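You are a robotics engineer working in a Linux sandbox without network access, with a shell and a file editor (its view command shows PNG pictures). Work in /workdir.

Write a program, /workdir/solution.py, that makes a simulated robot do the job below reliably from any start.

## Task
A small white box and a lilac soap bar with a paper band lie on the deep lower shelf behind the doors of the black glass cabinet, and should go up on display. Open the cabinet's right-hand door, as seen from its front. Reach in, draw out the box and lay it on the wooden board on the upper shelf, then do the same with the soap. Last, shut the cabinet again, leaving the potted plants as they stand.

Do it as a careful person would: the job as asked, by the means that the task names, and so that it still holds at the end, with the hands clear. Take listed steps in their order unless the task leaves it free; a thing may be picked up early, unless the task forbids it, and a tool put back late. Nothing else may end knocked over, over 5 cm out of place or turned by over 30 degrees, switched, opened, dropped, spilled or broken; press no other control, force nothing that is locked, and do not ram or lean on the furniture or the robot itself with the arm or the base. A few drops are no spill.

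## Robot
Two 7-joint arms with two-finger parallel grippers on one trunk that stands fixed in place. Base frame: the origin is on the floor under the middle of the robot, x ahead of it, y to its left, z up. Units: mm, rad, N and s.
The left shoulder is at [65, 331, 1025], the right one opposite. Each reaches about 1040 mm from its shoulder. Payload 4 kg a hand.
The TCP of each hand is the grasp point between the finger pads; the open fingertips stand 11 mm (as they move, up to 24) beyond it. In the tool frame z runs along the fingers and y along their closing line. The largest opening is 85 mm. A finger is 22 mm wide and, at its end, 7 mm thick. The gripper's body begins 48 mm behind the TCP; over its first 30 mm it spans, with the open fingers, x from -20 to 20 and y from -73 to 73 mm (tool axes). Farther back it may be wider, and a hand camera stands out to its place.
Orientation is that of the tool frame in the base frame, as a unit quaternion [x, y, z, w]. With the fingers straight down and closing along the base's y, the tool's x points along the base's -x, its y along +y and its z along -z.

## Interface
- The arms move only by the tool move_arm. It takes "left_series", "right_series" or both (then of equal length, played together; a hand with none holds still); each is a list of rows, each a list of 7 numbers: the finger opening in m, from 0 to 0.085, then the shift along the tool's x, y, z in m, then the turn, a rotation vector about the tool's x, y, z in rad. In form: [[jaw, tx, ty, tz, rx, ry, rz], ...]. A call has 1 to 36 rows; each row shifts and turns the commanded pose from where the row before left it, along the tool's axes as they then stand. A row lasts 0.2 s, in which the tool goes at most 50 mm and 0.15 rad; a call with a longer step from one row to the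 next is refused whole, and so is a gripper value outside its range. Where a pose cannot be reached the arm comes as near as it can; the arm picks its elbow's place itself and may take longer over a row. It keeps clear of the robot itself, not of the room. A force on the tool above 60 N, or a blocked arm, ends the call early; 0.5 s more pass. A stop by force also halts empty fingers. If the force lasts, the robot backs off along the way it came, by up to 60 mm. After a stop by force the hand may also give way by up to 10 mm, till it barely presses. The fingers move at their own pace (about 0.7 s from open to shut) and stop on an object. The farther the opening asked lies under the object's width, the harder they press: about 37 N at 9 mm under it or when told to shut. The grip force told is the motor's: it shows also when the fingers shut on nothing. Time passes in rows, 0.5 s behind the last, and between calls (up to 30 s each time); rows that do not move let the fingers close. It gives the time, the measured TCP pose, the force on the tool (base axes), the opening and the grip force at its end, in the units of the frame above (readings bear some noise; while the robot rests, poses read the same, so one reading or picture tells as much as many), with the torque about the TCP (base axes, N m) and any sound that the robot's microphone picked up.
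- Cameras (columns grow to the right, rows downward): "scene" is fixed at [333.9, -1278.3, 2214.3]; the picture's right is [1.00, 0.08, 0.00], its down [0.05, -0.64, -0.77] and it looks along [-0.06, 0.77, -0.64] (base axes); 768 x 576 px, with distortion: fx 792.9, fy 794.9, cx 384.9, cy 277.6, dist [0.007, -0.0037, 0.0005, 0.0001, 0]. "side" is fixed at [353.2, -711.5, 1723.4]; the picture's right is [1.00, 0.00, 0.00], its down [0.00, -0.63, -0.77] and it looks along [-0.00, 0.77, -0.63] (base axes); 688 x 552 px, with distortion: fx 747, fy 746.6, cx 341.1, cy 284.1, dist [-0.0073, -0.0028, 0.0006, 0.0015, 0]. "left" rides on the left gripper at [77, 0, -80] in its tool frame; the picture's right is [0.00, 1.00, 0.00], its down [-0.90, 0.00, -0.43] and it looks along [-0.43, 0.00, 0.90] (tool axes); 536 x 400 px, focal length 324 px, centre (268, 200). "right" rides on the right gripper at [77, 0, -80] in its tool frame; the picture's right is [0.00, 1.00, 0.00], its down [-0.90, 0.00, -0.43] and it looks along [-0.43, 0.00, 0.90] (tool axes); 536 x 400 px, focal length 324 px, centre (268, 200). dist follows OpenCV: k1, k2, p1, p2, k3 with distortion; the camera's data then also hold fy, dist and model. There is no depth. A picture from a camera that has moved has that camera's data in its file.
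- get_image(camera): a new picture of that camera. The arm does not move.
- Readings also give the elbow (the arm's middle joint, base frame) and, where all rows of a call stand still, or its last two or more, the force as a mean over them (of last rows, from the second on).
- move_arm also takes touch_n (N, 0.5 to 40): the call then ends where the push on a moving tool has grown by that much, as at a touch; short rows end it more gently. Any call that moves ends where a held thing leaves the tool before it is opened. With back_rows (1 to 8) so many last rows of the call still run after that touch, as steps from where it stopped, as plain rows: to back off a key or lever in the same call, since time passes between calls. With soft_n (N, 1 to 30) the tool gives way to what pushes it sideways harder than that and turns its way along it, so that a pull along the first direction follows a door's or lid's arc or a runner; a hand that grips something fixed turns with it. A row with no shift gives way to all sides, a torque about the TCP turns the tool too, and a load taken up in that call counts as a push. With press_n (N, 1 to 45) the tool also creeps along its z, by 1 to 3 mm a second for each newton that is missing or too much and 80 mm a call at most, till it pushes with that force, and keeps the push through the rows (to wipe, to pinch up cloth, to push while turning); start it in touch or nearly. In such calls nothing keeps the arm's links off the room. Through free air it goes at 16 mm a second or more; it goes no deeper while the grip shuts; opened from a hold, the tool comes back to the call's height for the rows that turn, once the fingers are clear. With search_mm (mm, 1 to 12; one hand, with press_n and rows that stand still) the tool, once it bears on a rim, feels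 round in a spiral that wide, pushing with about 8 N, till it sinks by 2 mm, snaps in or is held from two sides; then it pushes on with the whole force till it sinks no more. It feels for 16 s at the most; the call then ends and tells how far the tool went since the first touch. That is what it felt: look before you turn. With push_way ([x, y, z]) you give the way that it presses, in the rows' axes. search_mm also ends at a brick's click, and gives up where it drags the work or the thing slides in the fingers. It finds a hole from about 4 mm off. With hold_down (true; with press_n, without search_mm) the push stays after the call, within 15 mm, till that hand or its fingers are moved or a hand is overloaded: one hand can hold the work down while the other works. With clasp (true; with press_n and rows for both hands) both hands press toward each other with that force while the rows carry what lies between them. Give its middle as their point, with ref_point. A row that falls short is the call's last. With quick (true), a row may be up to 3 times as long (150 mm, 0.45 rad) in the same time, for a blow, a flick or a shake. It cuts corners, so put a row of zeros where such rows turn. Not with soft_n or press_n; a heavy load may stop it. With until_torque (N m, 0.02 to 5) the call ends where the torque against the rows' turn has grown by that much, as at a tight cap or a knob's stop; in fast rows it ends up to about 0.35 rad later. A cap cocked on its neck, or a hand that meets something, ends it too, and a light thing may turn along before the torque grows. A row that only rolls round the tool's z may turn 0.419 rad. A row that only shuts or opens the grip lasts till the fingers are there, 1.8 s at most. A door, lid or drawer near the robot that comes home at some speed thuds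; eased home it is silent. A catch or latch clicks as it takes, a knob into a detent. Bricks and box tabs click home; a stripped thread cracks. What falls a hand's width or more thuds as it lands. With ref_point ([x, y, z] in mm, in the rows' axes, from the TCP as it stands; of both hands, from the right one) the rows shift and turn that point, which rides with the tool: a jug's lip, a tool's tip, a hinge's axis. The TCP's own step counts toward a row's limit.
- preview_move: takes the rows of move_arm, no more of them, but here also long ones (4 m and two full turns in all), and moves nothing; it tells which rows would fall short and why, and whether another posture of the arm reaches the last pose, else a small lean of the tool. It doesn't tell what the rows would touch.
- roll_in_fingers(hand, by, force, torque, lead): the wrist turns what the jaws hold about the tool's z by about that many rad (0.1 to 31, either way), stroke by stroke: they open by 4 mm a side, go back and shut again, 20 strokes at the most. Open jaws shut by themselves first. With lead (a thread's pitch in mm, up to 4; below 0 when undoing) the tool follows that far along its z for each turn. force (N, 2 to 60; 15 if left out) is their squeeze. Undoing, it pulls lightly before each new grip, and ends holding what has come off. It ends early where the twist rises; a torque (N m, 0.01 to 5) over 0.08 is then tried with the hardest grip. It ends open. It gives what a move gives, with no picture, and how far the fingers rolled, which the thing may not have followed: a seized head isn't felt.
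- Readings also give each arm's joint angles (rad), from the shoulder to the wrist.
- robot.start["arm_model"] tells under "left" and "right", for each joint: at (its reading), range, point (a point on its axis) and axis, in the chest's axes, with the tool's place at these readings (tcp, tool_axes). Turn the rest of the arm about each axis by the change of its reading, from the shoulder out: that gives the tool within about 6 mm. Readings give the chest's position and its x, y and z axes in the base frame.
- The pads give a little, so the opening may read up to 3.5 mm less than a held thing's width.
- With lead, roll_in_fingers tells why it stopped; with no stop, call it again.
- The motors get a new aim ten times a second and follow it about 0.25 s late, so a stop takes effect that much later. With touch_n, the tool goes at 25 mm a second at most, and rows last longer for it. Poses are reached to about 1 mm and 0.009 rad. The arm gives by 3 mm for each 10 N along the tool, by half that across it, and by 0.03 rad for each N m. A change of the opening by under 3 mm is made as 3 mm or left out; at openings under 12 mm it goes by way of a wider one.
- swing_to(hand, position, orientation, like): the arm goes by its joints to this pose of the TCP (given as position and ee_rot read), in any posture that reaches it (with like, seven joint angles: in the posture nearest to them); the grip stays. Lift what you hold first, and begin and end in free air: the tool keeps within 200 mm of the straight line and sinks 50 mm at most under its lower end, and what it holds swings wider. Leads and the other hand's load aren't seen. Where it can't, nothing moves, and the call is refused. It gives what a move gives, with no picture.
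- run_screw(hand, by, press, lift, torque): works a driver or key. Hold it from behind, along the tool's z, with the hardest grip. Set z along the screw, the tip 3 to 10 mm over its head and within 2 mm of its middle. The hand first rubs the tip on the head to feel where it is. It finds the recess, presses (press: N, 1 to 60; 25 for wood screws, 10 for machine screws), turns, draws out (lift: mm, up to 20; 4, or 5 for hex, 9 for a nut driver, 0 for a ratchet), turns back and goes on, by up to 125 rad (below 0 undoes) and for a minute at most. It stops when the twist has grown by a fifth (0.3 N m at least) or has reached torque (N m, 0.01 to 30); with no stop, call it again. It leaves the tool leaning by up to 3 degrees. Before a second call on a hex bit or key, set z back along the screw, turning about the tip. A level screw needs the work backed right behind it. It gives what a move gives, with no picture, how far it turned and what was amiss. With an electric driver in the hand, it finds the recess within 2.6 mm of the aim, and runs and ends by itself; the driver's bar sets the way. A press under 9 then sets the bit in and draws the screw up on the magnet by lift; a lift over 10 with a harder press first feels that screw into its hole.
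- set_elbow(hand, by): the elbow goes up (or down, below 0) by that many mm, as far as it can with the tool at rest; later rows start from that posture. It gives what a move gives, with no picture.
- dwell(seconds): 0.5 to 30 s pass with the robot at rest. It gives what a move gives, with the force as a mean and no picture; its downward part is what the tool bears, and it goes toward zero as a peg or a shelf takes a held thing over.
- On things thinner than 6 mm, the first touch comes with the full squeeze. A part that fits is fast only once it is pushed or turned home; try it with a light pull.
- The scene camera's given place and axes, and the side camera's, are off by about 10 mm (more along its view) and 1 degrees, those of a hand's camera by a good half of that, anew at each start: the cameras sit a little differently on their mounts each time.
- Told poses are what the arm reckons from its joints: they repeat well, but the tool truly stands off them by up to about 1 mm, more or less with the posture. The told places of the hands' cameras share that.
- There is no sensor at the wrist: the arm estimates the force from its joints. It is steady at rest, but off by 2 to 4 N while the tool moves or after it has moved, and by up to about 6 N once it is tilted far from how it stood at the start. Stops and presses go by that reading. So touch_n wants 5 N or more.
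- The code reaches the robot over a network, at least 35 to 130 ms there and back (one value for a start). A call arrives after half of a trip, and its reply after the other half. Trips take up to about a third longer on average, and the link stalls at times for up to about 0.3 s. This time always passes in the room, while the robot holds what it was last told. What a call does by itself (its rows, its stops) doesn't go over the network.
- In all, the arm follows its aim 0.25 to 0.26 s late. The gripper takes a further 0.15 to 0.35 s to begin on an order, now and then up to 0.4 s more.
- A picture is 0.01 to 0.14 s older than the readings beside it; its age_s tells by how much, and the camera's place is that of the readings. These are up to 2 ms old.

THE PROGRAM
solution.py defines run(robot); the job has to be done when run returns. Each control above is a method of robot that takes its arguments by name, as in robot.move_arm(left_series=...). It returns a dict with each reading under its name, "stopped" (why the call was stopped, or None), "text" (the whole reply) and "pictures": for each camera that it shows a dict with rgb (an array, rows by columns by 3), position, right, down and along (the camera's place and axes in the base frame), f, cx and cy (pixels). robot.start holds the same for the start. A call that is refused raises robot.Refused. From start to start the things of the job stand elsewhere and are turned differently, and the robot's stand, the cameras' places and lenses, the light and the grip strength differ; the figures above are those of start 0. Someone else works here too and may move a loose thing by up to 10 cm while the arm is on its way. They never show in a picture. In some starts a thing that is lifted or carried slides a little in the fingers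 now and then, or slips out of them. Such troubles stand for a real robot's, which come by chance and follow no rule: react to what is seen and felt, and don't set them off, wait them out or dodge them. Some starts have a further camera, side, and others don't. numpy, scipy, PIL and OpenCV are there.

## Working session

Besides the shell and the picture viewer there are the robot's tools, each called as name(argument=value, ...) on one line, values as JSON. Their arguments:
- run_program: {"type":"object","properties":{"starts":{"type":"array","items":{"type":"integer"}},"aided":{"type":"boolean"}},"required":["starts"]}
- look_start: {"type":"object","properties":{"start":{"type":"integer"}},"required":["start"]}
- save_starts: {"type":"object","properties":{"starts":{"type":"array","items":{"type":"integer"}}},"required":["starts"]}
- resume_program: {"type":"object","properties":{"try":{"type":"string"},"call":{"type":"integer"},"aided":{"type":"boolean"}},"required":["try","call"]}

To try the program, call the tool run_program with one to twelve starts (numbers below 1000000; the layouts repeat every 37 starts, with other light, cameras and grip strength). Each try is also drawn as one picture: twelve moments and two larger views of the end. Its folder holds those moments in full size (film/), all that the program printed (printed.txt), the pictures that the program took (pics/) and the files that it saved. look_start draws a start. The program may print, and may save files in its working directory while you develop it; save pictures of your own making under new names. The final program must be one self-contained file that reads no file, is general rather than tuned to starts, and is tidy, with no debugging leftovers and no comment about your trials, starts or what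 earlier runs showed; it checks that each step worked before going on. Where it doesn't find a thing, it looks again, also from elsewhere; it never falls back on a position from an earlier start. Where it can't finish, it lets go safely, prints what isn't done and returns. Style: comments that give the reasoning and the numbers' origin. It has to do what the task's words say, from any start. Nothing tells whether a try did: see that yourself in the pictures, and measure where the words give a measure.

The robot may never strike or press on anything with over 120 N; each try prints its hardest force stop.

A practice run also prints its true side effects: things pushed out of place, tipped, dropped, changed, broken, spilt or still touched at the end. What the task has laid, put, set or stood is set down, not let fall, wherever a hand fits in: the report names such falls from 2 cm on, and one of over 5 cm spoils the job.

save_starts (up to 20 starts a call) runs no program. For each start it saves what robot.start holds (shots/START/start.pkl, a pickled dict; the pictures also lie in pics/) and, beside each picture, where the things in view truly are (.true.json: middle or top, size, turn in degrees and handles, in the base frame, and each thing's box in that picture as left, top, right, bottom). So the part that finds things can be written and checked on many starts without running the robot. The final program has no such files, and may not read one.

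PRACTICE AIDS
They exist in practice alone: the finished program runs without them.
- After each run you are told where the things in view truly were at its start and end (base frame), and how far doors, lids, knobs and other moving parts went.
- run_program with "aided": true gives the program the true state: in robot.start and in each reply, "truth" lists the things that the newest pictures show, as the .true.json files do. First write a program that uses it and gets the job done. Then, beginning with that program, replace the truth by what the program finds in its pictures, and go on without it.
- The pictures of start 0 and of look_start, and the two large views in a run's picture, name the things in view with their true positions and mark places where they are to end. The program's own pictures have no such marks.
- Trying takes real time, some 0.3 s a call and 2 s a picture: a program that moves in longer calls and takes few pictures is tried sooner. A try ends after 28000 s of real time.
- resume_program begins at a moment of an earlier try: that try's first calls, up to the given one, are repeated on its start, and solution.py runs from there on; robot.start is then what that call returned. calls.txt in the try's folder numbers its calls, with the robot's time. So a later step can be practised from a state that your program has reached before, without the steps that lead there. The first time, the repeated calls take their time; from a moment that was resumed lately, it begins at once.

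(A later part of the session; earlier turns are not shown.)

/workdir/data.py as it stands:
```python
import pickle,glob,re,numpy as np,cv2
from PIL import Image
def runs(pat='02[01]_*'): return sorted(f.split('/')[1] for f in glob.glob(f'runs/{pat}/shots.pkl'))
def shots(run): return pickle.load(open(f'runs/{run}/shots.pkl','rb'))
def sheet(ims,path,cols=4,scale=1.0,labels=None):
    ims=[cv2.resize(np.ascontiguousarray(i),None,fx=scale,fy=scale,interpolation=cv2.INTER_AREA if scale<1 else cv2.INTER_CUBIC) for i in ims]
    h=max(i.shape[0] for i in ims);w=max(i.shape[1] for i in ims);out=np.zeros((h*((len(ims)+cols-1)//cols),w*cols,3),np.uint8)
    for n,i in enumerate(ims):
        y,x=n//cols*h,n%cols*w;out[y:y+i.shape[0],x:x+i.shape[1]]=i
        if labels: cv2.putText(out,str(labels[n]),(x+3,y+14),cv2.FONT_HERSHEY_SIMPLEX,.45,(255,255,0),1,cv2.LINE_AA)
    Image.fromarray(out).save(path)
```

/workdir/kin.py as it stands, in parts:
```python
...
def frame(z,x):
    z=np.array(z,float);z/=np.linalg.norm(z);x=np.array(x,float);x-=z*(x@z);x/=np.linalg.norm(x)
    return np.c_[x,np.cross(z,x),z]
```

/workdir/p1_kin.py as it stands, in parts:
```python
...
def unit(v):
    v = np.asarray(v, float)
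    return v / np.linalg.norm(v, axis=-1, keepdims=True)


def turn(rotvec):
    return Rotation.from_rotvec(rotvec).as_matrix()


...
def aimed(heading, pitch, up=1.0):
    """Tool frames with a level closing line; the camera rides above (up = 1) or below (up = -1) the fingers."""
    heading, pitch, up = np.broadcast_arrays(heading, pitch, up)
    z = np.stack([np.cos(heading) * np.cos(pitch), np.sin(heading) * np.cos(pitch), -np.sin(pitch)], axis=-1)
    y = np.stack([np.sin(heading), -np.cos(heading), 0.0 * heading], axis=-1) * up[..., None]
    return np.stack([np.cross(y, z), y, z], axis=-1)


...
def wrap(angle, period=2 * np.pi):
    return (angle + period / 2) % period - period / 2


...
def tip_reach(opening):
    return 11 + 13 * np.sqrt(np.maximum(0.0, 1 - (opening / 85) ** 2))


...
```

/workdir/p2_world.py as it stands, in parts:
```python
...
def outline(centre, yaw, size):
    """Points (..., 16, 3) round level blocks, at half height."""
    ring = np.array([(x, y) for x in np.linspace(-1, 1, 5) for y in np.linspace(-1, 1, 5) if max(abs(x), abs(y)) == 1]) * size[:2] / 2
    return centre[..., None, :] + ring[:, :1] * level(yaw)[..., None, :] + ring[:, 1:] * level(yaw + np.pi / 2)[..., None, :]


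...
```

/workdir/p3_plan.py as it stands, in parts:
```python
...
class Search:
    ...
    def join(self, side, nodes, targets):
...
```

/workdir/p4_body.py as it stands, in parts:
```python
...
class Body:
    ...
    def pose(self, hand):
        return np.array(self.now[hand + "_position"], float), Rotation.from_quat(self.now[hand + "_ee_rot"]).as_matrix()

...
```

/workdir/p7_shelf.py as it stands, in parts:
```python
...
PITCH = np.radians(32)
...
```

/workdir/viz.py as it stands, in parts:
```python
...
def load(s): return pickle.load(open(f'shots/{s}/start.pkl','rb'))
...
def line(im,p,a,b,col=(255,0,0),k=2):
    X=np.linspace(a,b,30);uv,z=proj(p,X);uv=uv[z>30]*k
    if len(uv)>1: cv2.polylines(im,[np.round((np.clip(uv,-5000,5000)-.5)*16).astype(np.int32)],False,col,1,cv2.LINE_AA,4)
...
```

View /workdir/tmp/m.png

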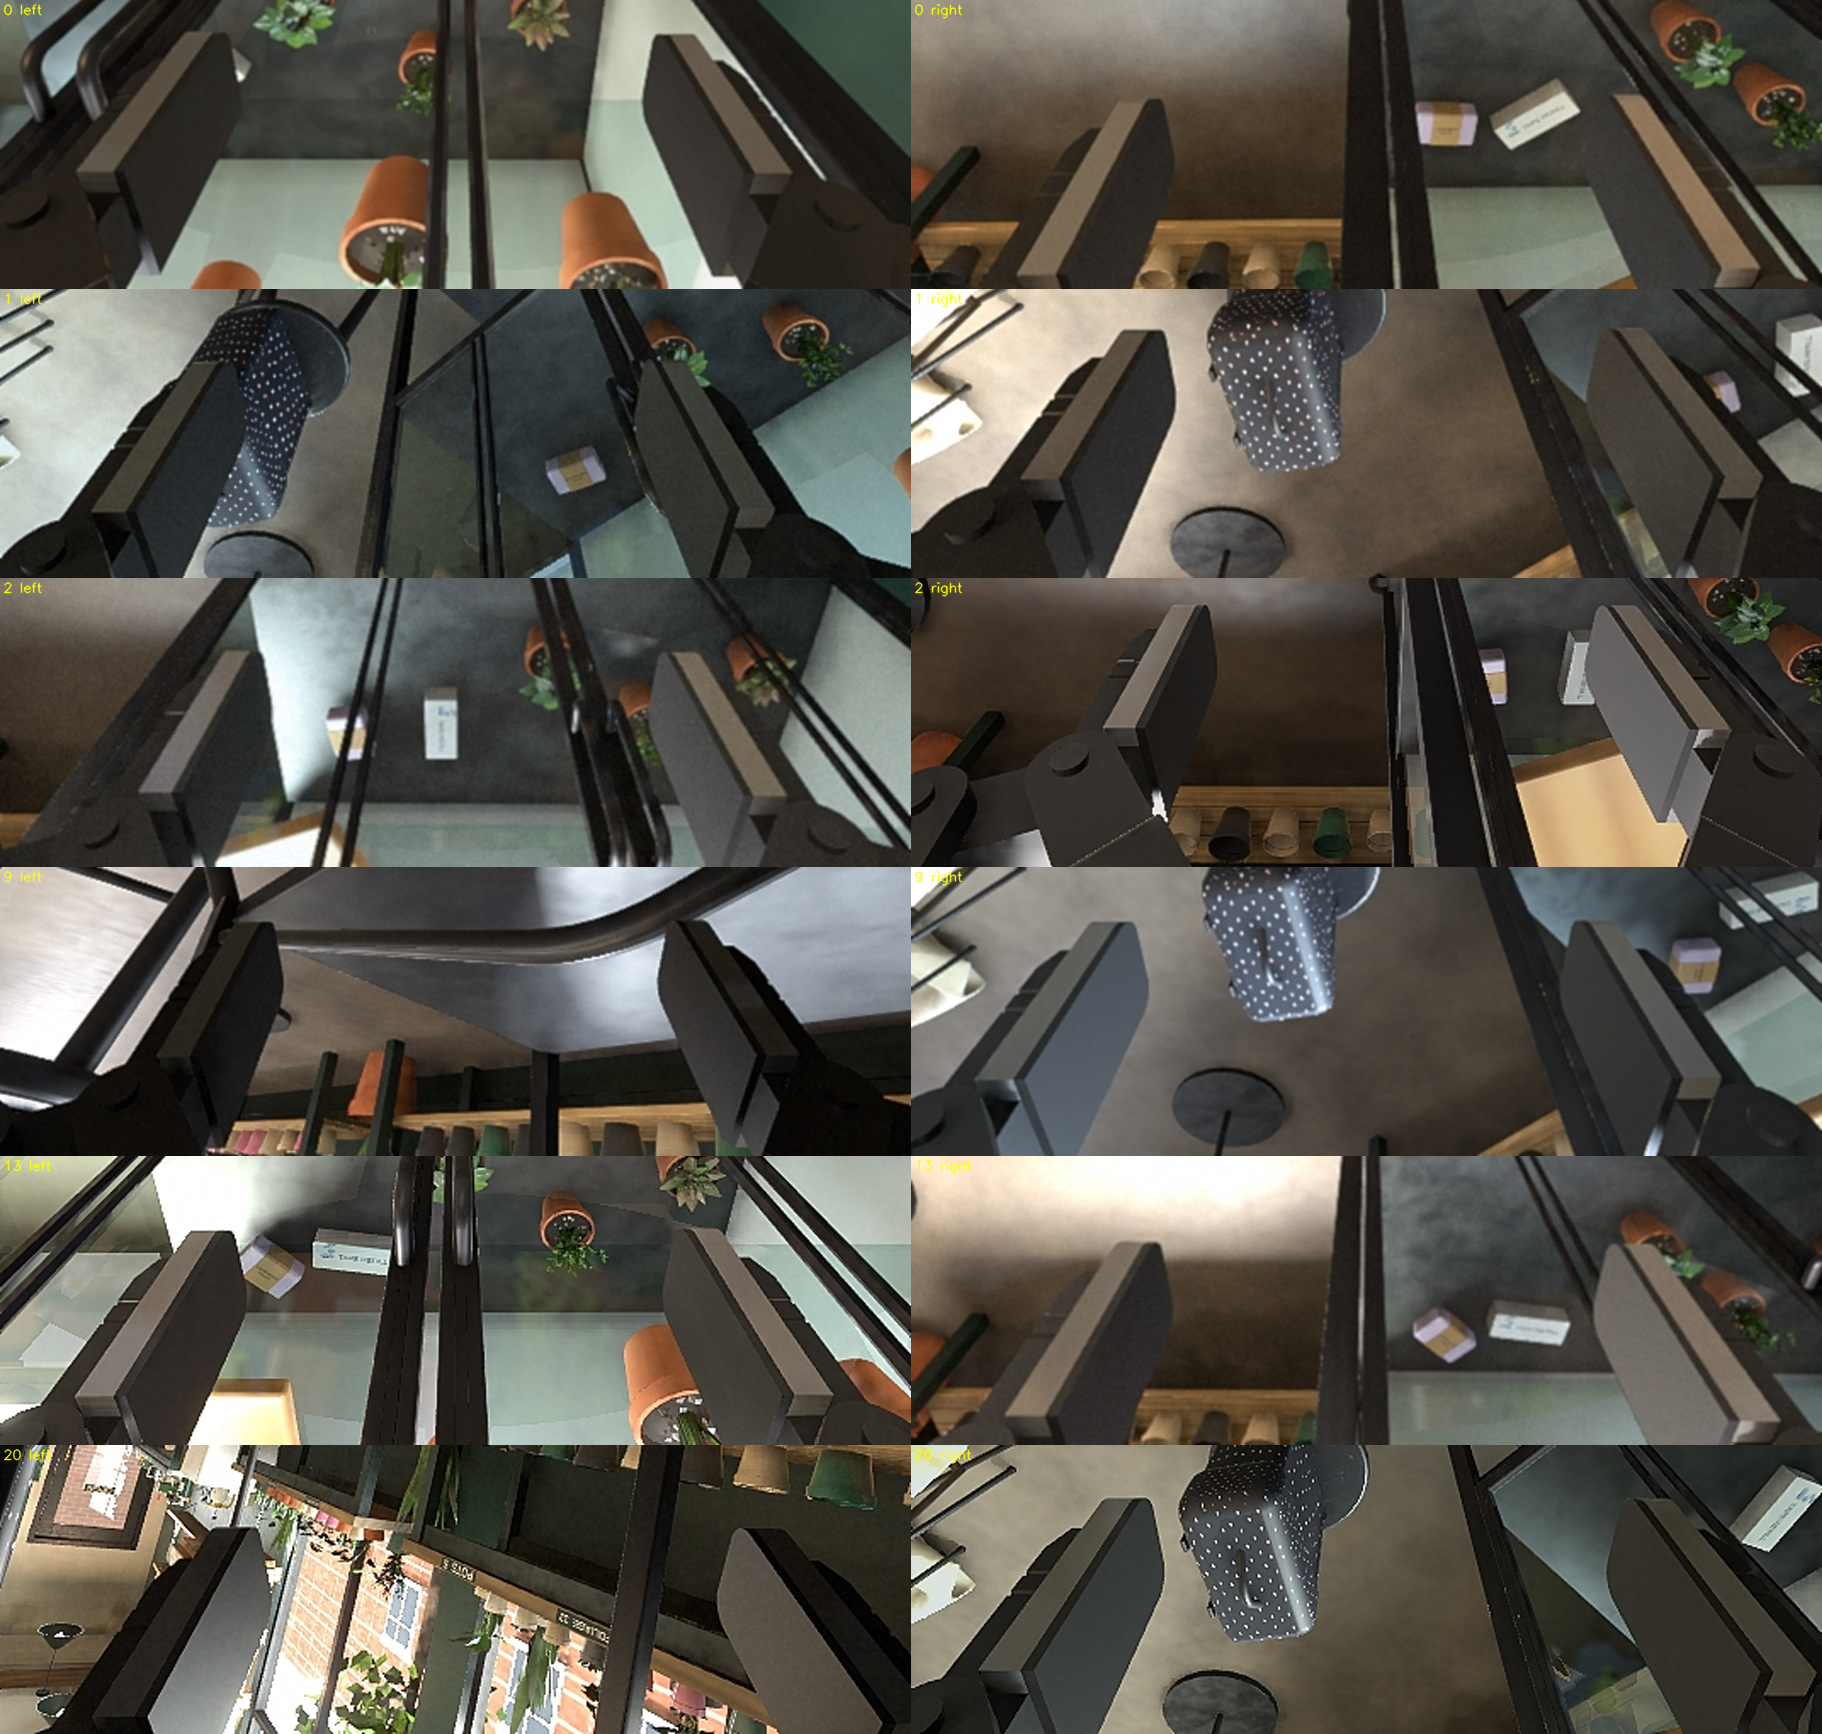

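```bash
cd /workdir && export OMP_NUM_THREADS=1 && python3 - <<'E'
import data
from p7_shelf import *
for r in data.runs():
    out=[]
    for s in data.shots(r):
        if s['held']:
            t=[t for t in s['truth'] if t['name'].endswith(s['held'][0])]
            if t:
                p,R=s['pose'];o=(np.array(t[0]['centre'])-p)@R@aimed(0.,PITCH).T-s['held'][1][0]
                out.append(f"{s['held'][0]} {o.round().astype(int)} t{t[0].get('tilt')}")
    print(r,' | '.join(out))
E
```

```text
020_start13 
020_start20 box [1 0 0] t0 | box [1 1 0] t0 | soap [-1  1  0] t0 | soap [-1  1 -1] t0
021_start0 box [0 1 1] t0 | box [0 0 0] t0 | soap [2 0 0] t0 | soap [1 0 0] t0
021_start1 box [ 0  1 -5] t4 | box [ 0  1 -5] t4 | soap [-1  2 -9] t4 | soap [ -1   2 -14] t8
021_start10 box [ 1  0 -1] t0 | box [0 0 0] t0 | soap [-1  0  0] t0 | soap [ 0 -1  0] t0
021_start13 box [-1  0  0] t0 | box [0 0 0] t0 | soap [-1  0 -1] t0 | soap [ 0  0 -1] t0
021_start2 box [  0   1 -11] t6 | box [  0   0 -12] t6 | soap [-1  0 -2] t0 | soap [ 0  0 -4] t3
021_start24 box [ 1 -1  0] t0 | box [ 1 -1  0] t0
021_start28 box [0 0 0] t0 | box [1 0 0] t0 | soap [1 0 0] t0 | soap [1 0 1] t0
021_start34 
021_start5 box [-1  0  0] t0 | box [0 0 1] t0 | soap [-1  0  0] t1 | soap [0 0 1] t0
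021_start6 box [-1  0 -1] t0 | box [ 0  1 -1] t0 | soap [1 0 0] t0 | soap [ 1  0 -2] t0
021_start8 box [ 0 -1  0] t0 | box [ 0  0 -5] t4 | soap [2 0 0] t3 | soap [ 2  0 -1] t3
021_start9 box [ 0  1 -1] t0 | box [-1  0 -1] t0 | soap [4 1 1] t0 | soap [3 1 1] t0
```

```bash
cd /workdir && export OMP_NUM_THREADS=1
cat > p5_sight.py <<'E'
import cv2
from p4_body import *


class Edges:
    """Samples on the straight edges of a rigid thing, in its own frame."""

    def __init__(self, *parts):
        self.point, self.along, self.faces, self.radius, self.shade, self.inner = (np.concatenate(a).astype(np.float32) for a in zip(*parts))

    def seen_from(self, eye):
        ray = self.point - eye[..., None, :]
        first, second = (np.einsum("...ni,ni->...n", ray, self.faces[:, k]) < 0 for k in (0, 1))
        normal = np.cross(self.along, ray)
        outward = np.einsum("...ni,ni->...n", normal, self.faces[:, 0] + self.faces[:, 1] * (1 - 2 * self.inner[:, None]))
        normal *= (np.sign(outward) / (np.sqrt(np.einsum("...i,...i", normal, normal)) + 1e-6))[..., None]
        return ray + normal * self.radius[:, None], normal, np.where(self.inner > 0, second, first != second)


def edge(start, end, faces, gap, radius=0.0, shade=0.0, inner=False):
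    start, end = np.array([start, end], float)
    count = int(np.linalg.norm(end - start) / gap) + 1
    points = start + (np.arange(count)[:, None] + 0.5) / count * (end - start)
    return (points,) + tuple(np.repeat([value], count, axis=0) for value in (unit(end - start), faces, radius, shade, inner))


def block(low, high, gap, radius=0.0, shade=0.0, ways=(0, 1, 2)):
    """The edges of a block with rounded corners; they count where they form its outline."""
    corners, parts = np.array([low, high], float) + [[radius], [-radius]], []
    for way in ways:
        a, b = (way + 1) % 3, (way + 2) % 3
        for i, j in ((0, 0), (0, 1), (1, 0), (1, 1)):
            ends = corners.copy()
            ends[:, a], ends[:, b] = corners[i, a], corners[j, b]
            parts.append(edge(*ends, np.eye(3)[[a, b]] * [[2 * i - 1], [2 * j - 1]], gap, radius, shade))
    return parts


def sample(image, pixels):
    flat = pixels.reshape(-1, pixels.shape[-2], 2).astype(np.float32)
    return cv2.remap(image, flat, None, cv2.INTER_LINEAR, borderMode=cv2.BORDER_REPLICATE).reshape(pixels.shape[:-1] + image.shape[2:])


class View:
    """A picture, prepared for finding edges, with its camera."""

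    def __init__(self, picture):
        self.eye, self.axes = np.array(picture["position"], float), np.array([picture[k] for k in ("right", "down", "along")], float).T
        self.axes = Rotation.from_matrix(self.axes).as_matrix()
        self.focal, self.centre = np.array([picture["f"], picture.get("fy", picture["f"])]), np.array([picture["cx"], picture["cy"]]) - 0.5
        self.rgb = rgb = np.ascontiguousarray(picture["rgb"], np.uint8)
        if "dist" in picture:
            rgb = cv2.undistort(rgb, np.vstack([np.c_[np.diag(self.focal), self.centre], [0, 0, 1]]), np.array(picture["dist"], float))
        self.tone = np.log(cv2.GaussianBlur(rgb.astype(np.float32), (0, 0), 0.8) + 16)
        self.size, self.hidden = np.array(rgb.shape[1::-1]), np.zeros(rgb.shape[:2], np.uint8)
        self.slopes = [cv2.Sobel(self.tone, cv2.CV_32F, 1 - k, k, scale=1 / 8) for k in (0, 1)]
        strongest = np.argmax(np.hypot(*self.slopes), axis=2)[..., None]
        dx, dy = (np.take_along_axis(slope, strongest, axis=2)[..., 0] for slope in self.slopes)
        self.faint = max(0.014, 2.0 * float(np.median(np.hypot(dx, dy))))
        lines = cv2.Canny(*((1000 * d).astype(np.int16) for d in (dx, dy)), 1000 * self.faint, 1800 * self.faint, L2gradient=True) > 0
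        way = np.arctan2(dy, dx)
        self.distances = np.array([cv2.distanceTransform((~lines | (np.abs(wrap(way - k * np.pi / 12, np.pi)) > 0.24)).astype(np.uint8), cv2.DIST_L2, 3)
                                   for k in range(12)])

    def pixels(self, rays):
        """Where rays in the camera's axes meet the picture, and whether they do so in the open."""
        pixels = rays[..., :2] / np.maximum(rays[..., 2:], 1.0) * self.focal.astype(rays.dtype) + self.centre.astype(rays.dtype)
        inside = np.clip(pixels, 2, (self.size - 3).astype(rays.dtype))
        column, row = np.moveaxis((inside + 0.5).astype(np.int32), -1, 0)
        return pixels, (column, row), (inside == pixels).all(axis=-1) & (rays[..., 2] > 20) & (self.hidden[row, column] == 0)

    def trace(self, edges, eye, axes):
        rays, normals, shows = edges.seen_from(eye.astype(np.float32))
        rays, normals = rays @ axes.astype(np.float32), normals @ axes[..., :2].astype(np.float32)
        pixels, cells, clear = self.pixels(rays)
        return pixels, cells, normals, rays[..., 2], shows & clear

    def match(self, edges, eye, axes, slack):
        """For cameras (n) in a thing's frame: how well each sample lies on an edge (0..1), slack mm allowed, and if it shows."""
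        _, (column, row), normals, depth, shows = self.trace(edges, eye, axes)
        way = np.rint(np.arctan2(normals[..., 1], normals[..., 0]) * (12 / np.pi)).astype(np.int32) % 12
        width = 1.3 + slack * float(self.focal[0]) / np.maximum(depth, 20)
        return np.maximum(0, 1 - (self.distances[way, row, column] / width) ** 2), shows

    def offsets(self, pixels, normals, shade, reach):
        """How far along its normal each sample's edge lies in the picture, and the trust in that."""
        steps = np.arange(-int(reach) - 2, int(reach) + 3)
        dx, dy = (sample(slope, pixels[:, None] + steps[:, None] * normals[:, None]) for slope in self.slopes)
        x, y = normals[:, 0, None, None], normals[:, 1, None, None]
        rise, slant = dx * x + dy * y, np.linalg.norm(dy * x - dx * y, axis=2)
        strength = np.linalg.norm(rise, axis=2) / 3 ** 0.5
        before, peak, after = strength[:, :-2], strength[:, 1:-1], strength[:, 2:]
        offset = steps[1:-1] + 0.5 * (after - before) / np.maximum(2 * peak - before - after, 1e-6)
        sound = (strength > slant) & (strength > 0.7 * self.faint) & (shade[:, None] * rise.sum(axis=2) <= 0)
        trust = ((peak >= before) & (peak > after) & sound[:, 1:-1]) * peak / (peak + 2 * self.faint) * np.maximum(0, 1 - (offset / (reach + 0.5)) ** 2) ** 2
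        best = np.arange(len(trust)), trust.argmax(axis=1)
        return np.where(trust[best] > 0, offset[best], 0), trust[best]


def climb(score, guesses, spread, slack, rng, rounds=5, kept=60, brood=12):
    """Keeps the best guesses and scatters new ones round them, ever closer. Gives the last ones, the best first."""
    for k in range(rounds + 1):
        scores = np.concatenate([score(guesses[i:i + 500], slack * 0.65 ** k) for i in range(0, len(guesses), 500)])
        best = guesses[np.argsort(-scores)[:kept]]
        guesses = np.concatenate([best, best.repeat(brood, axis=0) + rng.normal(size=(len(best) * brood, best.shape[1])) * spread * 0.65 ** k])
    return best


def settle(sights, guess, prior, doubt, reaches=(6, 4, 3, 2, 2, 1.5)):
    """Least squares of edges against pictures. sights(values) lists (view, edges, eye, axes) for values (n, count).

    Gives the values, their standard errors, and for each sight the samples that were found and that should show."""
    values, nudges = np.array(guess, float), np.vstack([np.zeros(len(guess)), np.diag(doubt) * 0.02])
    for reach in reaches:
        information, pull, tally = np.eye(len(values)), (prior - values) / doubt, []
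        for view, edges, eye, axes in sights(values + nudges):
            pixels, _, normals, _, shows = view.trace(edges, eye, axes)
            shows = shows[0]
            if not shows.any():
                tally.append((0, 0))
                continue
            pixels, normals = pixels[:, shows], unit(normals[0, shows])
            offset, trust = view.offsets(pixels[0], normals, edges.shade[shows], reach)
            slope = ((pixels[1:] - pixels[0]) * normals).sum(axis=2) / 0.02
            information += (slope * trust) @ slope.T
            pull += slope @ (trust * offset)
            tally.append(((trust > 0.1).sum(), shows.sum()))
        values = values + np.linalg.solve(information, pull) * doubt
    return values, np.sqrt(np.diag(np.linalg.inv(information))) * doubt, np.array(tally)


def corrected(eye, axes, errors):
    """A camera after shifts (mm) and turns (rad) along its own axes, errors (n, 6)."""
    return eye + errors[..., :3] @ axes.T, axes @ turn(errors[..., 3:])


PAD = dict(outer=7.3, inner=1.2, heel=37.5, tip=0.0, low=-11.0, face=0.0, ftip=0.0)


def pad_edges(opening):
    half, tip, parts = opening / 2, tip_reach(opening) + PAD["tip"], []
    x, y, z = np.eye(3)
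    for side in (-1, 1):
        inner, outer, face, heel = side * (half + PAD["inner"]), side * (half + PAD["outer"]), side * (half + PAD["face"]), tip - PAD["heel"]
        parts += [edge((11, inner, heel), (11, inner, tip), (-side * y, x), 3, shade=1, inner=True),
                  edge((11, outer, heel), (11, outer, tip), (side * y, x), 3, inner=True),
                  edge((11, inner, tip), (11, outer, tip), (z, x), 1, inner=True),
                  edge((11, inner, heel), (11, outer, heel), (-z, x), 1, inner=True),
                  edge((-8, face, tip + PAD["ftip"]), (8, face, tip + PAD["ftip"]), (z, -side * y), 3, inner=True),
                  edge((PAD["low"], face, heel + 8), (PAD["low"], face, tip - 4), (-x, -side * y), 3, inner=True)]
    return Edges(*parts)


MOUNT_DOUBT = np.array([4.0, 4.0, 4.0, 0.007, 0.007, 0.007])


def mount_error(pictures, rng):
    """How a hand's camera sits off its told place; pictures lists (view, pad edges, told eye, told axes) in the tool frame."""
    def sights(errors):
        return [(view, edges) + corrected(eye, axes, errors) for view, edges, eye, axes in pictures]

    def score(errors, slack):
        matches = [view.match(*rest, slack) for view, *rest in sights(errors)]
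        return sum(((fit - 0.3) * shows).sum(axis=1) for fit, shows in matches) - 0.5 * ((errors / MOUNT_DOUBT) ** 2).sum(axis=1)

    guesses = rng.normal(size=(2500, 6)) * MOUNT_DOUBT * [1.6, 1.6, 1.6, 0.5, 0.5, 0.5]
    guess = climb(score, guesses, MOUNT_DOUBT * [0.4, 0.4, 0.5, 0.3, 0.3, 0.3], 2.0, rng, 4, 40)[0]
    return settle(sights, guess, np.zeros(6), MOUNT_DOUBT)
E
cat > t_pad.py <<'E'
import sys,viz,data,time
from p5_sight import *
def padview(pic,pose,w):
    v=View(pic);p,R=pose
    return v,pad_edges(w),(v.eye-p)@R,R.T@v.axes
def draw(view,edges,eye,axes,k=2,im=None,col=(255,0,0)):
    im=cv2.resize(view.rgb,None,fx=k,fy=k,interpolation=cv2.INTER_CUBIC) if im is None else im
    px,_,n,_,sh=view.trace(edges,eye,axes);n=unit(n+1e-9)
    for p,m in zip(px[sh],n[sh]):
        t=np.array([-m[1],m[0]])*2.0;a,b=[tuple(np.round(((p+.5)*k-.5+s*t)*16).astype(int)) for s in (-1,1)]
        cv2.line(im,a,b,col,1,cv2.LINE_AA,4)
    return im
def startpad(st,h):
    return padview(st['pictures'][h],(np.array(st[h+'_position']),Rotation.from_quat(st[h+'_ee_rot']).as_matrix()),min(85,st[h+'_width']))
if __name__=='__main__':
    rng=np.random.default_rng(0);ims=[];L=[];E=[]
    for k in range(37):
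        st=viz.load(k)
        for h in ('left','right'):
            t=time.time();P=startpad(st,h);e,sd,tally=mount_error([P],rng);E.append(np.r_[e,tally[0,0]/tally[0,1]])
            if k in (0,1,2,9,13,20):
                print(k,h,e[:3].round(1),np.degrees(e[3:]).round(2),sd[:3].round(2),np.degrees(sd[3:]).round(2),tally,round(time.time()-t,2),round(P[0].faint,3))
                ims.append(draw(P[0],P[1],*corrected(P[2],P[3],e))[460:]);L.append(f'{k} {h}')
    E=np.array(E);print(E.mean(0).round(3),E.std(0).round(3),np.sort(E[:,6]).round(2));print(P[2],P[3])
    data.sheet(ims,'tmp/m.png',2,.9,L)
E
python3 t_pad.py
```

```text
0 left [3.1 6.2 1.8] [ 0.28 -0.21 -0.11] [0.58 0.43 0.16] [0.29 0.25 0.14] [[ 66 110]] 0.15 0.03
0 right [-1.1 -6.5  6. ] [ 0.3  -0.34 -0.27] [0.63 0.56 0.36] [0.33 0.27 0.2 ] [[64 99]] 0.15 0.036
1 left [ 2.9 -2.5 -2.3] [0.24 0.22 0.13] [0.6  0.46 0.2 ] [0.27 0.25 0.15] [[ 75 110]] 0.14 0.033
1 right [-1.9  4.1  7.5] [ 0.03 -0.1   0.22] [0.58 0.36 0.17] [0.23 0.27 0.13] [[ 68 110]] 0.13 0.029
2 left [-0.9 -3.6 -6.4] [ 0.4  -0.05 -0.21] [0.68 0.51 0.21] [0.31 0.27 0.16] [[ 83 110]] 0.13 0.047
2 right [-6.3  4.3 -9.1] [ 0.03 -0.21 -0.01] [0.67 0.5  0.21] [0.3  0.27 0.15] [[ 78 110]] 0.12 0.031
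9 left [-2.9 -1.1 -4.8] [ 0.39 -0.22  0.12] [0.67 0.45 0.23] [0.25 0.29 0.13] [[ 67 110]] 0.14 0.026
9 right [2.7 0.9 4.9] [-0.09  0.22  0.04] [0.58 0.42 0.17] [0.29 0.25 0.16] [[ 69 110]] 0.14 0.022
13 left [ 1.7 -2.1  7.6] [ 0.5  -0.2   0.33] [0.57 0.35 0.17] [0.23 0.25 0.13] [[ 53 108]] 0.14 0.036
13 right [-1.8 -2.4  7.7] [ 0.2  -0.31 -0.23] [0.64 0.4  0.19] [0.27 0.27 0.16] [[ 72 108]] 0.13 0.036
20 left [-7.4 -2.5 14.9] [ 0.57 -0.07  0.03] [0.59 0.52 0.37] [0.33 0.3  0.13] [[46 84]] 0.13 0.042
20 right [-3.1  1.3 13.8] [ 0.4  -0.35  0.07] [0.56 0.3  0.15] [0.21 0.26 0.12] [[ 54 104]] 0.13 0.023
[-0.27  -0.342  0.768  0.002 -0.    -0.001  0.623] [3.735e+00 3.384e+00 6.922e+00 3.000e-03 4.000e-03 5.000e-03 6.700e-02] [0.48 0.49 0.49 0.5  0.52 0.52 0.53 0.54 0.54 0.55 0.55 0.56 0.56 0.57
 0.57 0.57 0.57 0.58 0.58 0.58 0.58 0.59 0.6  0.6  0.6  0.6  0.6  0.6
 0.61 0.61 0.61 0.61 0.61 0.61 0.61 0.62 0.62 0.62 0.62 0.63 0.63 0.63
 0.63 0.63 0.63 0.63 0.63 0.64 0.64 0.64 0.65 0.65 0.66 0.66 0.66 0.67
 0.67 0.68 0.68 0.68 0.7  0.7  0.71 0.71 0.71 0.72 0.72 0.72 0.72 0.73
 0.75 0.75 0.76 0.76]
[ 78.5   0.  -80.7] [[ 1.01562643e-04 -9.02823526e-01 -4.30011245e-01]
 [ 9.99999745e-01  3.95650161e-04 -5.94495281e-04]
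 [ 7.06858344e-04 -4.30011075e-01  9.02823336e-01]]
```

View /workdir/tmp/m.png

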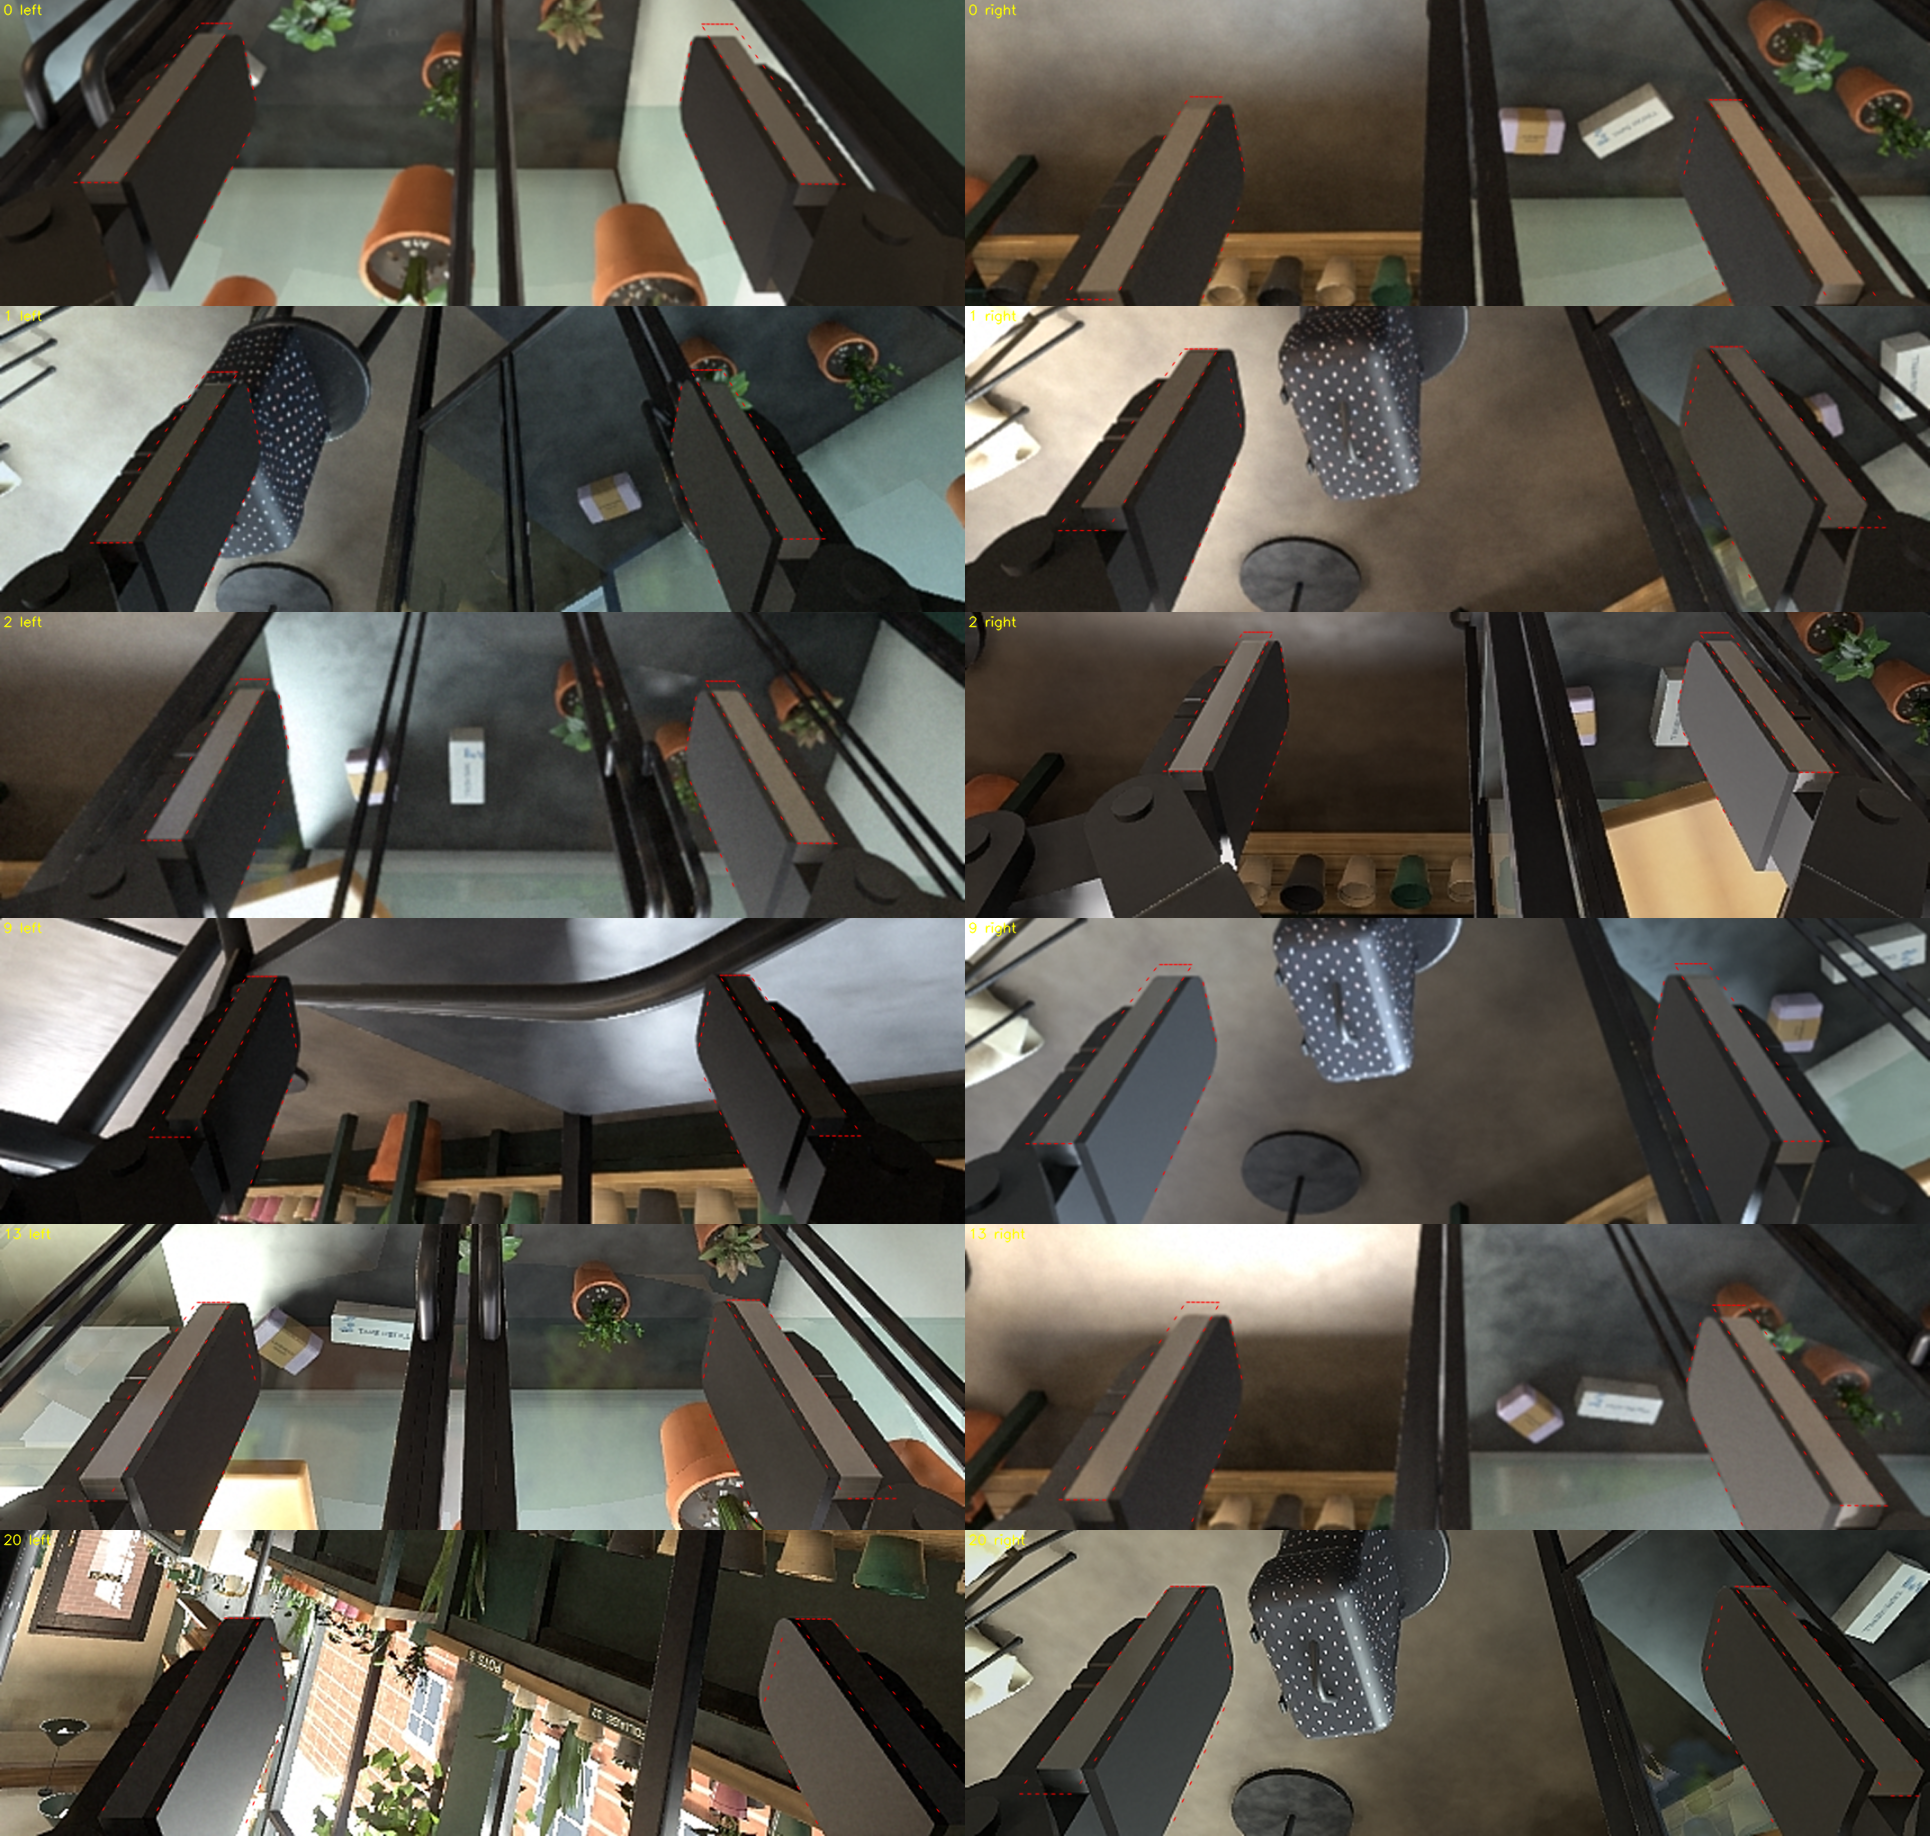

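```bash
cd /workdir && export OMP_NUM_THREADS=1 && sed -i 's/^MOUNT_DOUBT = .*/MOUNT_DOUBT = np.array([3.5, 3.5, 7.0, 0.008, 0.008, 0.008])/' p5_sight.py && cat > tmp/fitpad.py <<'E'
import sys;sys.path.insert(0,'/workdir')
from t_pad import *
import p5_sight
rng=np.random.default_rng(0)
Ps=[startpad(viz.load(k),h) for k in range(37) for h in ('left','right')]
PAD.update(outer=6.4,heel=35.5)
names=list(PAD)
for it in range(4):
    ed=pad_edges(85.);A=np.zeros((len(names),)*2);b=np.zeros(len(names));Es=[];T=[]
    mods=[]
    for n in names:
        PAD[n]+=.1;mods.append(pad_edges(85.));PAD[n]-=.1
    for v,_,eye,axes in Ps:
        e,sd,tally=mount_error([(v,ed,eye,axes)],rng);Es.append(e);T.append(tally[0,0]/tally[0,1])
        px,_,n,_,sh=v.trace(ed,*corrected(eye,axes,e+np.vstack([np.zeros(6),np.diag(MOUNT_DOUBT)*.02])));sh=sh[0];n=unit(n[0,sh]);px=px[:,sh]
        off,tr=v.offsets(px[0],n,ed.shade[sh],3)
        Jc=((px[1:]-px[0])*n).sum(2)/.02
        Jp=np.array([((v.trace(m,*corrected(eye,axes,e))[0][sh]-px[0])*n).sum(1)/.1 if len(m.point)==len(ed.point) else 0*off for m in mods])
        Hcc=np.eye(6)+(Jc*tr)@Jc.T;Hpc=(Jp*tr)@Jc.T;gc=Jc@(tr*off)-e/MOUNT_DOUBT
        A+=(Jp*tr)@Jp.T-Hpc@np.linalg.solve(Hcc,Hpc.T);b+=Jp@(tr*off)-Hpc@np.linalg.solve(Hcc,gc)
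    d=np.linalg.solve(A+np.eye(len(b))*.5,b)
    Es=np.array(Es);print(Es.mean(0).round(3),Es.std(0).round(3),np.percentile(T,[0,10,50,90]).round(2))
    for n,x in zip(names,d): PAD[n]+=x
    print({k:round(v,2) for k,v in PAD.items()},np.sqrt(np.diag(np.linalg.inv(A+np.eye(len(b))*.5))).round(2))
E
python3 tmp/fitpad.py
```

```text
[-3.540e-01 -3.240e-01  2.142e+00  5.000e-03  1.000e-03  0.000e+00] [3.541e+00 3.234e+00 6.846e+00 4.000e-03 4.000e-03 6.000e-03] [0.69 0.7  0.76 0.83]
{'outer': np.float64(6.33), 'inner': np.float64(1.13), 'heel': np.float64(34.73), 'tip': np.float64(-2.2), 'low': np.float64(-10.55), 'face': np.float64(-0.34), 'ftip': np.float64(1.42)} [0.34 0.3  0.25 0.64 0.33 0.32 0.33]
[-0.278  0.413  0.747  0.005  0.     0.   ] [3.558e+00 3.281e+00 6.828e+00 5.000e-03 5.000e-03 6.000e-03] [0.79 0.81 0.88 0.94]
{'outer': np.float64(6.21), 'inner': np.float64(1.02), 'heel': np.float64(34.02), 'tip': np.float64(-3.02), 'low': np.float64(-10.61), 'face': np.float64(-0.39), 'ftip': np.float64(2.83)} [0.34 0.3  0.24 0.64 0.3  0.31 0.27]
[-0.25   0.382  0.918  0.003  0.     0.001] [3.582e+00 3.326e+00 6.815e+00 6.000e-03 5.000e-03 6.000e-03] [0.84 0.87 0.93 0.96]
{'outer': np.float64(6.12), 'inner': np.float64(0.95), 'heel': np.float64(33.78), 'tip': np.float64(-3.41), 'low': np.float64(-10.8), 'face': np.float64(-0.36), 'ftip': np.float64(3.31)} [0.34 0.3  0.24 0.64 0.29 0.31 0.26]
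[-0.252  0.405  0.946  0.001  0.     0.001] [3.564e+00 3.315e+00 6.811e+00 6.000e-03 5.000e-03 6.000e-03] [0.84 0.88 0.93 0.96]
{'outer': np.float64(6.09), 'inner': np.float64(0.92), 'heel': np.float64(33.75), 'tip': np.float64(-3.52), 'low': np.float64(-10.81), 'face': np.float64(-0.37), 'ftip': np.float64(3.35)} [0.34 0.3  0.24 0.64 0.29 0.31 0.26]
```

```bash
cd /workdir && export OMP_NUM_THREADS=1 && python3 - <<'E'
s=open('p5_sight.py').read()
old=s[s.index("PAD = dict("):s.index("MOUNT_DOUBT =")]
new='''def pad_edges(opening):
    half, tip, parts = opening / 2, tip_reach(opening), []
    x, y, z = np.eye(3)
    for side in (-1, 1):
        face, inner, outer = side * (half + np.array([-0.4, 0.9, 6.1]))
        parts += [edge((11, inner, tip - 37.3), (11, inner, tip - 3.5), (-side * y, x), 3, shade=1, inner=True),
                  edge((11, outer, tip - 37.3), (11, outer, tip - 3.5), (side * y, x), 3, inner=True),
                  edge((11, inner, tip - 3.5), (11, outer, tip - 3.5), (z, x), 1, inner=True),
                  edge((11, inner, tip - 37.3), (11, outer, tip - 37.3), (-z, x), 1, inner=True),
                  edge((-7, face, tip - 0.2), (7, face, tip - 0.2), (z, -side * y), 3, inner=True),
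                  edge((-10.8, face, tip - 29), (-10.8, face, tip - 5), (-x, -side * y), 3, inner=True)]
    return Edges(*parts)


'''
open('p5_sight.py','w').write(s.replace(old,new))
E
cat > tmp/fitpad2.py <<'E'
import sys;sys.path.insert(0,'/workdir')
from t_pad import *
rng=np.random.default_rng(0);out=[]
for r in data.runs():
    S=data.shots(r)
    for h in ('left','right'):
        ss=[s for s in S if s['hand']==h and not s['held']]
        Ps=[padview(s['pic'],s['pose'],min(85,s['width'])) for s in ss]
        wide=[P for P,s in zip(Ps,ss) if s['width']>84]
        e,sd,t=mount_error(wide,rng);e1=mount_error(wide[:1],rng)[0]
        ea=mount_error(Ps[:6],rng)[0]
        print(r,h,len(wide),e[:3].round(1),np.degrees(e[3:]).round(2),'| first',(e1-e)[:3].round(1),np.degrees(e1-e)[3:].round(2),'| all',(ea-e)[:3].round(1),np.degrees(ea-e)[3:].round(2))
        for (v,ed,eye,axes),s in zip(Ps,ss):
            eye,axes=corrected(eye,axes,e)
            def sights(x):
                return [(v,ed,eye-np.c_[0*x[:,:1],0*x[:,:1],x[:,:1]],np.repeat(axes[None],len(x),0))]
            x,sd,t=settle(sights,[0.],np.zeros(1),np.array([3.]))
            out.append((s['width'],x[0],t[0,0]/t[0,1]))
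out=np.array(out)
for lo in range(15,90,8):
    m=(out[:,0]>=lo)&(out[:,0]<lo+8)
    if m.any(): print(lo,m.sum(),out[m,0].mean().round(1),np.median(out[m,1]).round(2),out[m,1].std().round(2),out[m,2].mean().round(2))
E
python3 tmp/fitpad2.py
```

```text
020_start13 left 0 [0. 0. 0.] [0. 0. 0.] | first [0. 0. 0.] [0. 0. 0.] | all [0. 0. 0.] [0. 0. 0.]
020_start13 right 0 [0. 0. 0.] [0. 0. 0.] | first [0. 0. 0.] [0. 0. 0.] | all [0. 0. 0.] [0. 0. 0.]
020_start20 left 2 [-5.8 -0.8 14.1] [-0.06 -0.85  0.05] | first [-0.  -0.4  0. ] [-0.13  0.04 -0.07] | all [ 0.9 -0.7  1.2] [-0.11 -0.24  0.46]
020_start20 right 0 [0. 0. 0.] [0. 0. 0.] | first [0. 0. 0.] [0. 0. 0.] | all [-4.4  6.4 14.9] [ 0.89 -0.47 -0.03]
021_start0 left 6 [2.6 6.3 2.5] [ 0.05  0.08 -0.28] | first [-0.2  0.2 -0. ] [ 0.34  0.04 -0.05] | all [0.3 0.2 0.1] [ 0.11 -0.11  0.19]
021_start0 right 1 [-1.1 -5.6  5.7] [0.05 0.1  0.44] | first [-0. -0. -0.] [-0.  0. -0.] | all [-0.7 -0.2  0.8] [-0.05 -0.14 -0.76]
021_start1 left 6 [ 3.2 -2.4 -1. ] [-0.07  0.1   0.24] | first [-0.6 -0.1 -0.2] [ 0.1   0.24 -0.12] | all [ 0.9 -0.4  0.2] [-0.28 -0.35  0.22]
021_start1 right 1 [-2.9  6.3  5.7] [0.3  0.31 0.15] | first [-0.  0. -0.] [0. 0. 0.] | all [ 0.2 -0.7  1.2] [-0.03 -0.06  0.05]
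021_start10 left 1 [ 1.6 -0.4  5.6] [ 0.44 -0.16  0.23] | first [-0. -0.  0.] [-0.  0.  0.] | all [ 0.  0. -0.] [ 0. -0.  0.]
021_start10 right 1 [1.4 3.5 2.7] [-0.08  0.08 -0.33] | first [-0.  0. -0.] [ 0.  0. -0.] | all [-3.2 -1.3 -0.3] [-0.11  0.65 -1.15]
021_start13 left 6 [ 0.8 -0.7  6.5] [ 0.03 -0.26  0.18] | first [ 0.2  0.1 -0. ] [0.23 0.15 0.1 ] | all [-0.5  0.1  0.1] [ 0.02  0.23 -0.17]
021_start13 right 1 [-2.  -1.7  8.7] [ 0.43 -0.24 -0.18] | first [-0.  0. -0.] [ 0.01  0.01 -0.01] | all [-1.3  0.2  3. ] [ 0.14 -0.13 -0.54]
021_start2 left 4 [-0.8 -3.8 -5.2] [-0.12 -0.17 -0.24] | first [-0.   0.5  0. ] [0.4  0.06 0.09] | all [ 0.6 -0.1  0.1] [-0.12 -0.16  0.12]
021_start2 right 1 [-6.1  3.9 -7.9] [-0.37 -0.28  0.01] | first [ 0.  0. -0.] [ 0. -0. -0.] | all [ 1.5 -0.3 -0.1] [-0.24 -0.41  0.52]
021_start24 left 21 [-5.4  0.9 -4.4] [-0.36 -0.19 -0.23] | first [ 0.3  0.7 -0.3] [ 0.46 -0.11  0.14] | all [-0.4  0.5 -0.1] [ 0.21  0.33 -0.06]
021_start24 right 1 [-5.5 -4.   8.4] [-0.01 -0.22 -0.17] | first [-0. -0.  0.] [-0.  0. -0.] | all [2.3 1.5 2. ] [ 0.67 -0.28  0.48]
021_start28 left 3 [ 1.6 -1.4 -6.7] [-0.37  0.05 -0.12] | first [-0.5  0.9 -0.5] [ 0.63  0.33 -0.14] | all [-0.4 -0.1  0.2] [-0.12  0.17 -0.09]
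021_start28 right 1 [-2.1 -3.4  2.2] [ 0.63 -0.02  0.67] | first [-0.  0. -0.] [ 0.  0. -0.] | all [-2.   2.7  2.1] [ 0.12 -0.01 -0.15]
021_start34 left 1 [1.  1.2 6.1] [-0.05 -0.01  0.06] | first [0. 0. 0.] [ 0. -0.  0.] | all [ 0.  0. -0.] [-0. -0.  0.]
021_start34 right 1 [-2.   4.1 -3. ] [ 0.04  0.08 -0.03] | first [-0. -0.  0.] [-0.  0. -0.] | all [-0.3  0.2  0.3] [ 0.23 -0.   -0.24]
021_start5 left 6 [ 9.6 -2.   3.5] [-0.06  0.31  0.13] | first [ 0.2  0.7 -0.1] [0.32 0.09 0.11] | all [-1.   0.8  0.1] [ 0.45  0.42 -0.23]
021_start5 right 1 [-2.  -2.1  3.6] [-0.79  0.26  0.42] | first [-0.  0. -0.] [ 0.  0. -0.] | all [1.  2.  0.9] [ 0.56 -0.26 -0.55]
021_start6 left 6 [-2.5 -2.6 -7.8] [-0.28  0.49  0.58] | first [ 0.1 -0.1  0.1] [0.07 0.01 0.01] | all [-1.1 -0.7  0.4] [-0.52  0.46 -0.25]
021_start6 right 1 [-4.   0.3  0.7] [-0.01 -0.29  0.05] | first [ 0.  0. -0.] [ 0. -0.  0.] | all [-1.5  2.5  2.5] [ 1.19  0.03 -0.26]
021_start8 left 3 [-2.4  1.9  4.8] [-0.15  0.35  0.64] | first [ 0.3  0.  -0.2] [ 0.23 -0.14  0.18] | all [-0.2  0.1  0. ] [ 0.03  0.03 -0.04]
021_start8 right 1 [-3.5 -1.  -2.7] [0.1  0.36 0.28] | first [ 0. -0.  0.] [-0. -0. -0.] | all [2.3 3.4 1.7] [1.3  0.01 0.3 ]
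021_start9 left 3 [-3.1 -0.5 -5.7] [-0.43 -0.12  0.17] | first [-0.4  1.  -0.1] [ 0.68  0.11 -0.11] | all [ 0.4 -0.6  0.4] [-0.43 -0.15  0.11]
021_start9 right 1 [3.  1.1 5.7] [-0.13  0.1   0.11] | first [ 0. -0.  0.] [-0. -0. -0.] | all [-2.  -1.8  0.5] [-1.32  0.92 -0.45]
15 6 22.0 0.48 0.17 0.7
23 46 25.1 0.11 1.03 0.54
31 14 35.5 0.14 0.99 0.7
39 18 40.1 0.23 0.73 0.79
47 17 51.1 -0.7 0.72 0.88
55 32 56.4 -1.02 0.81 0.83
63 16 67.2 -1.81 0.94 0.78
71 14 76.0 -2.04 0.25 0.88
79 86 85.0 -0.0 0.56 0.9
```

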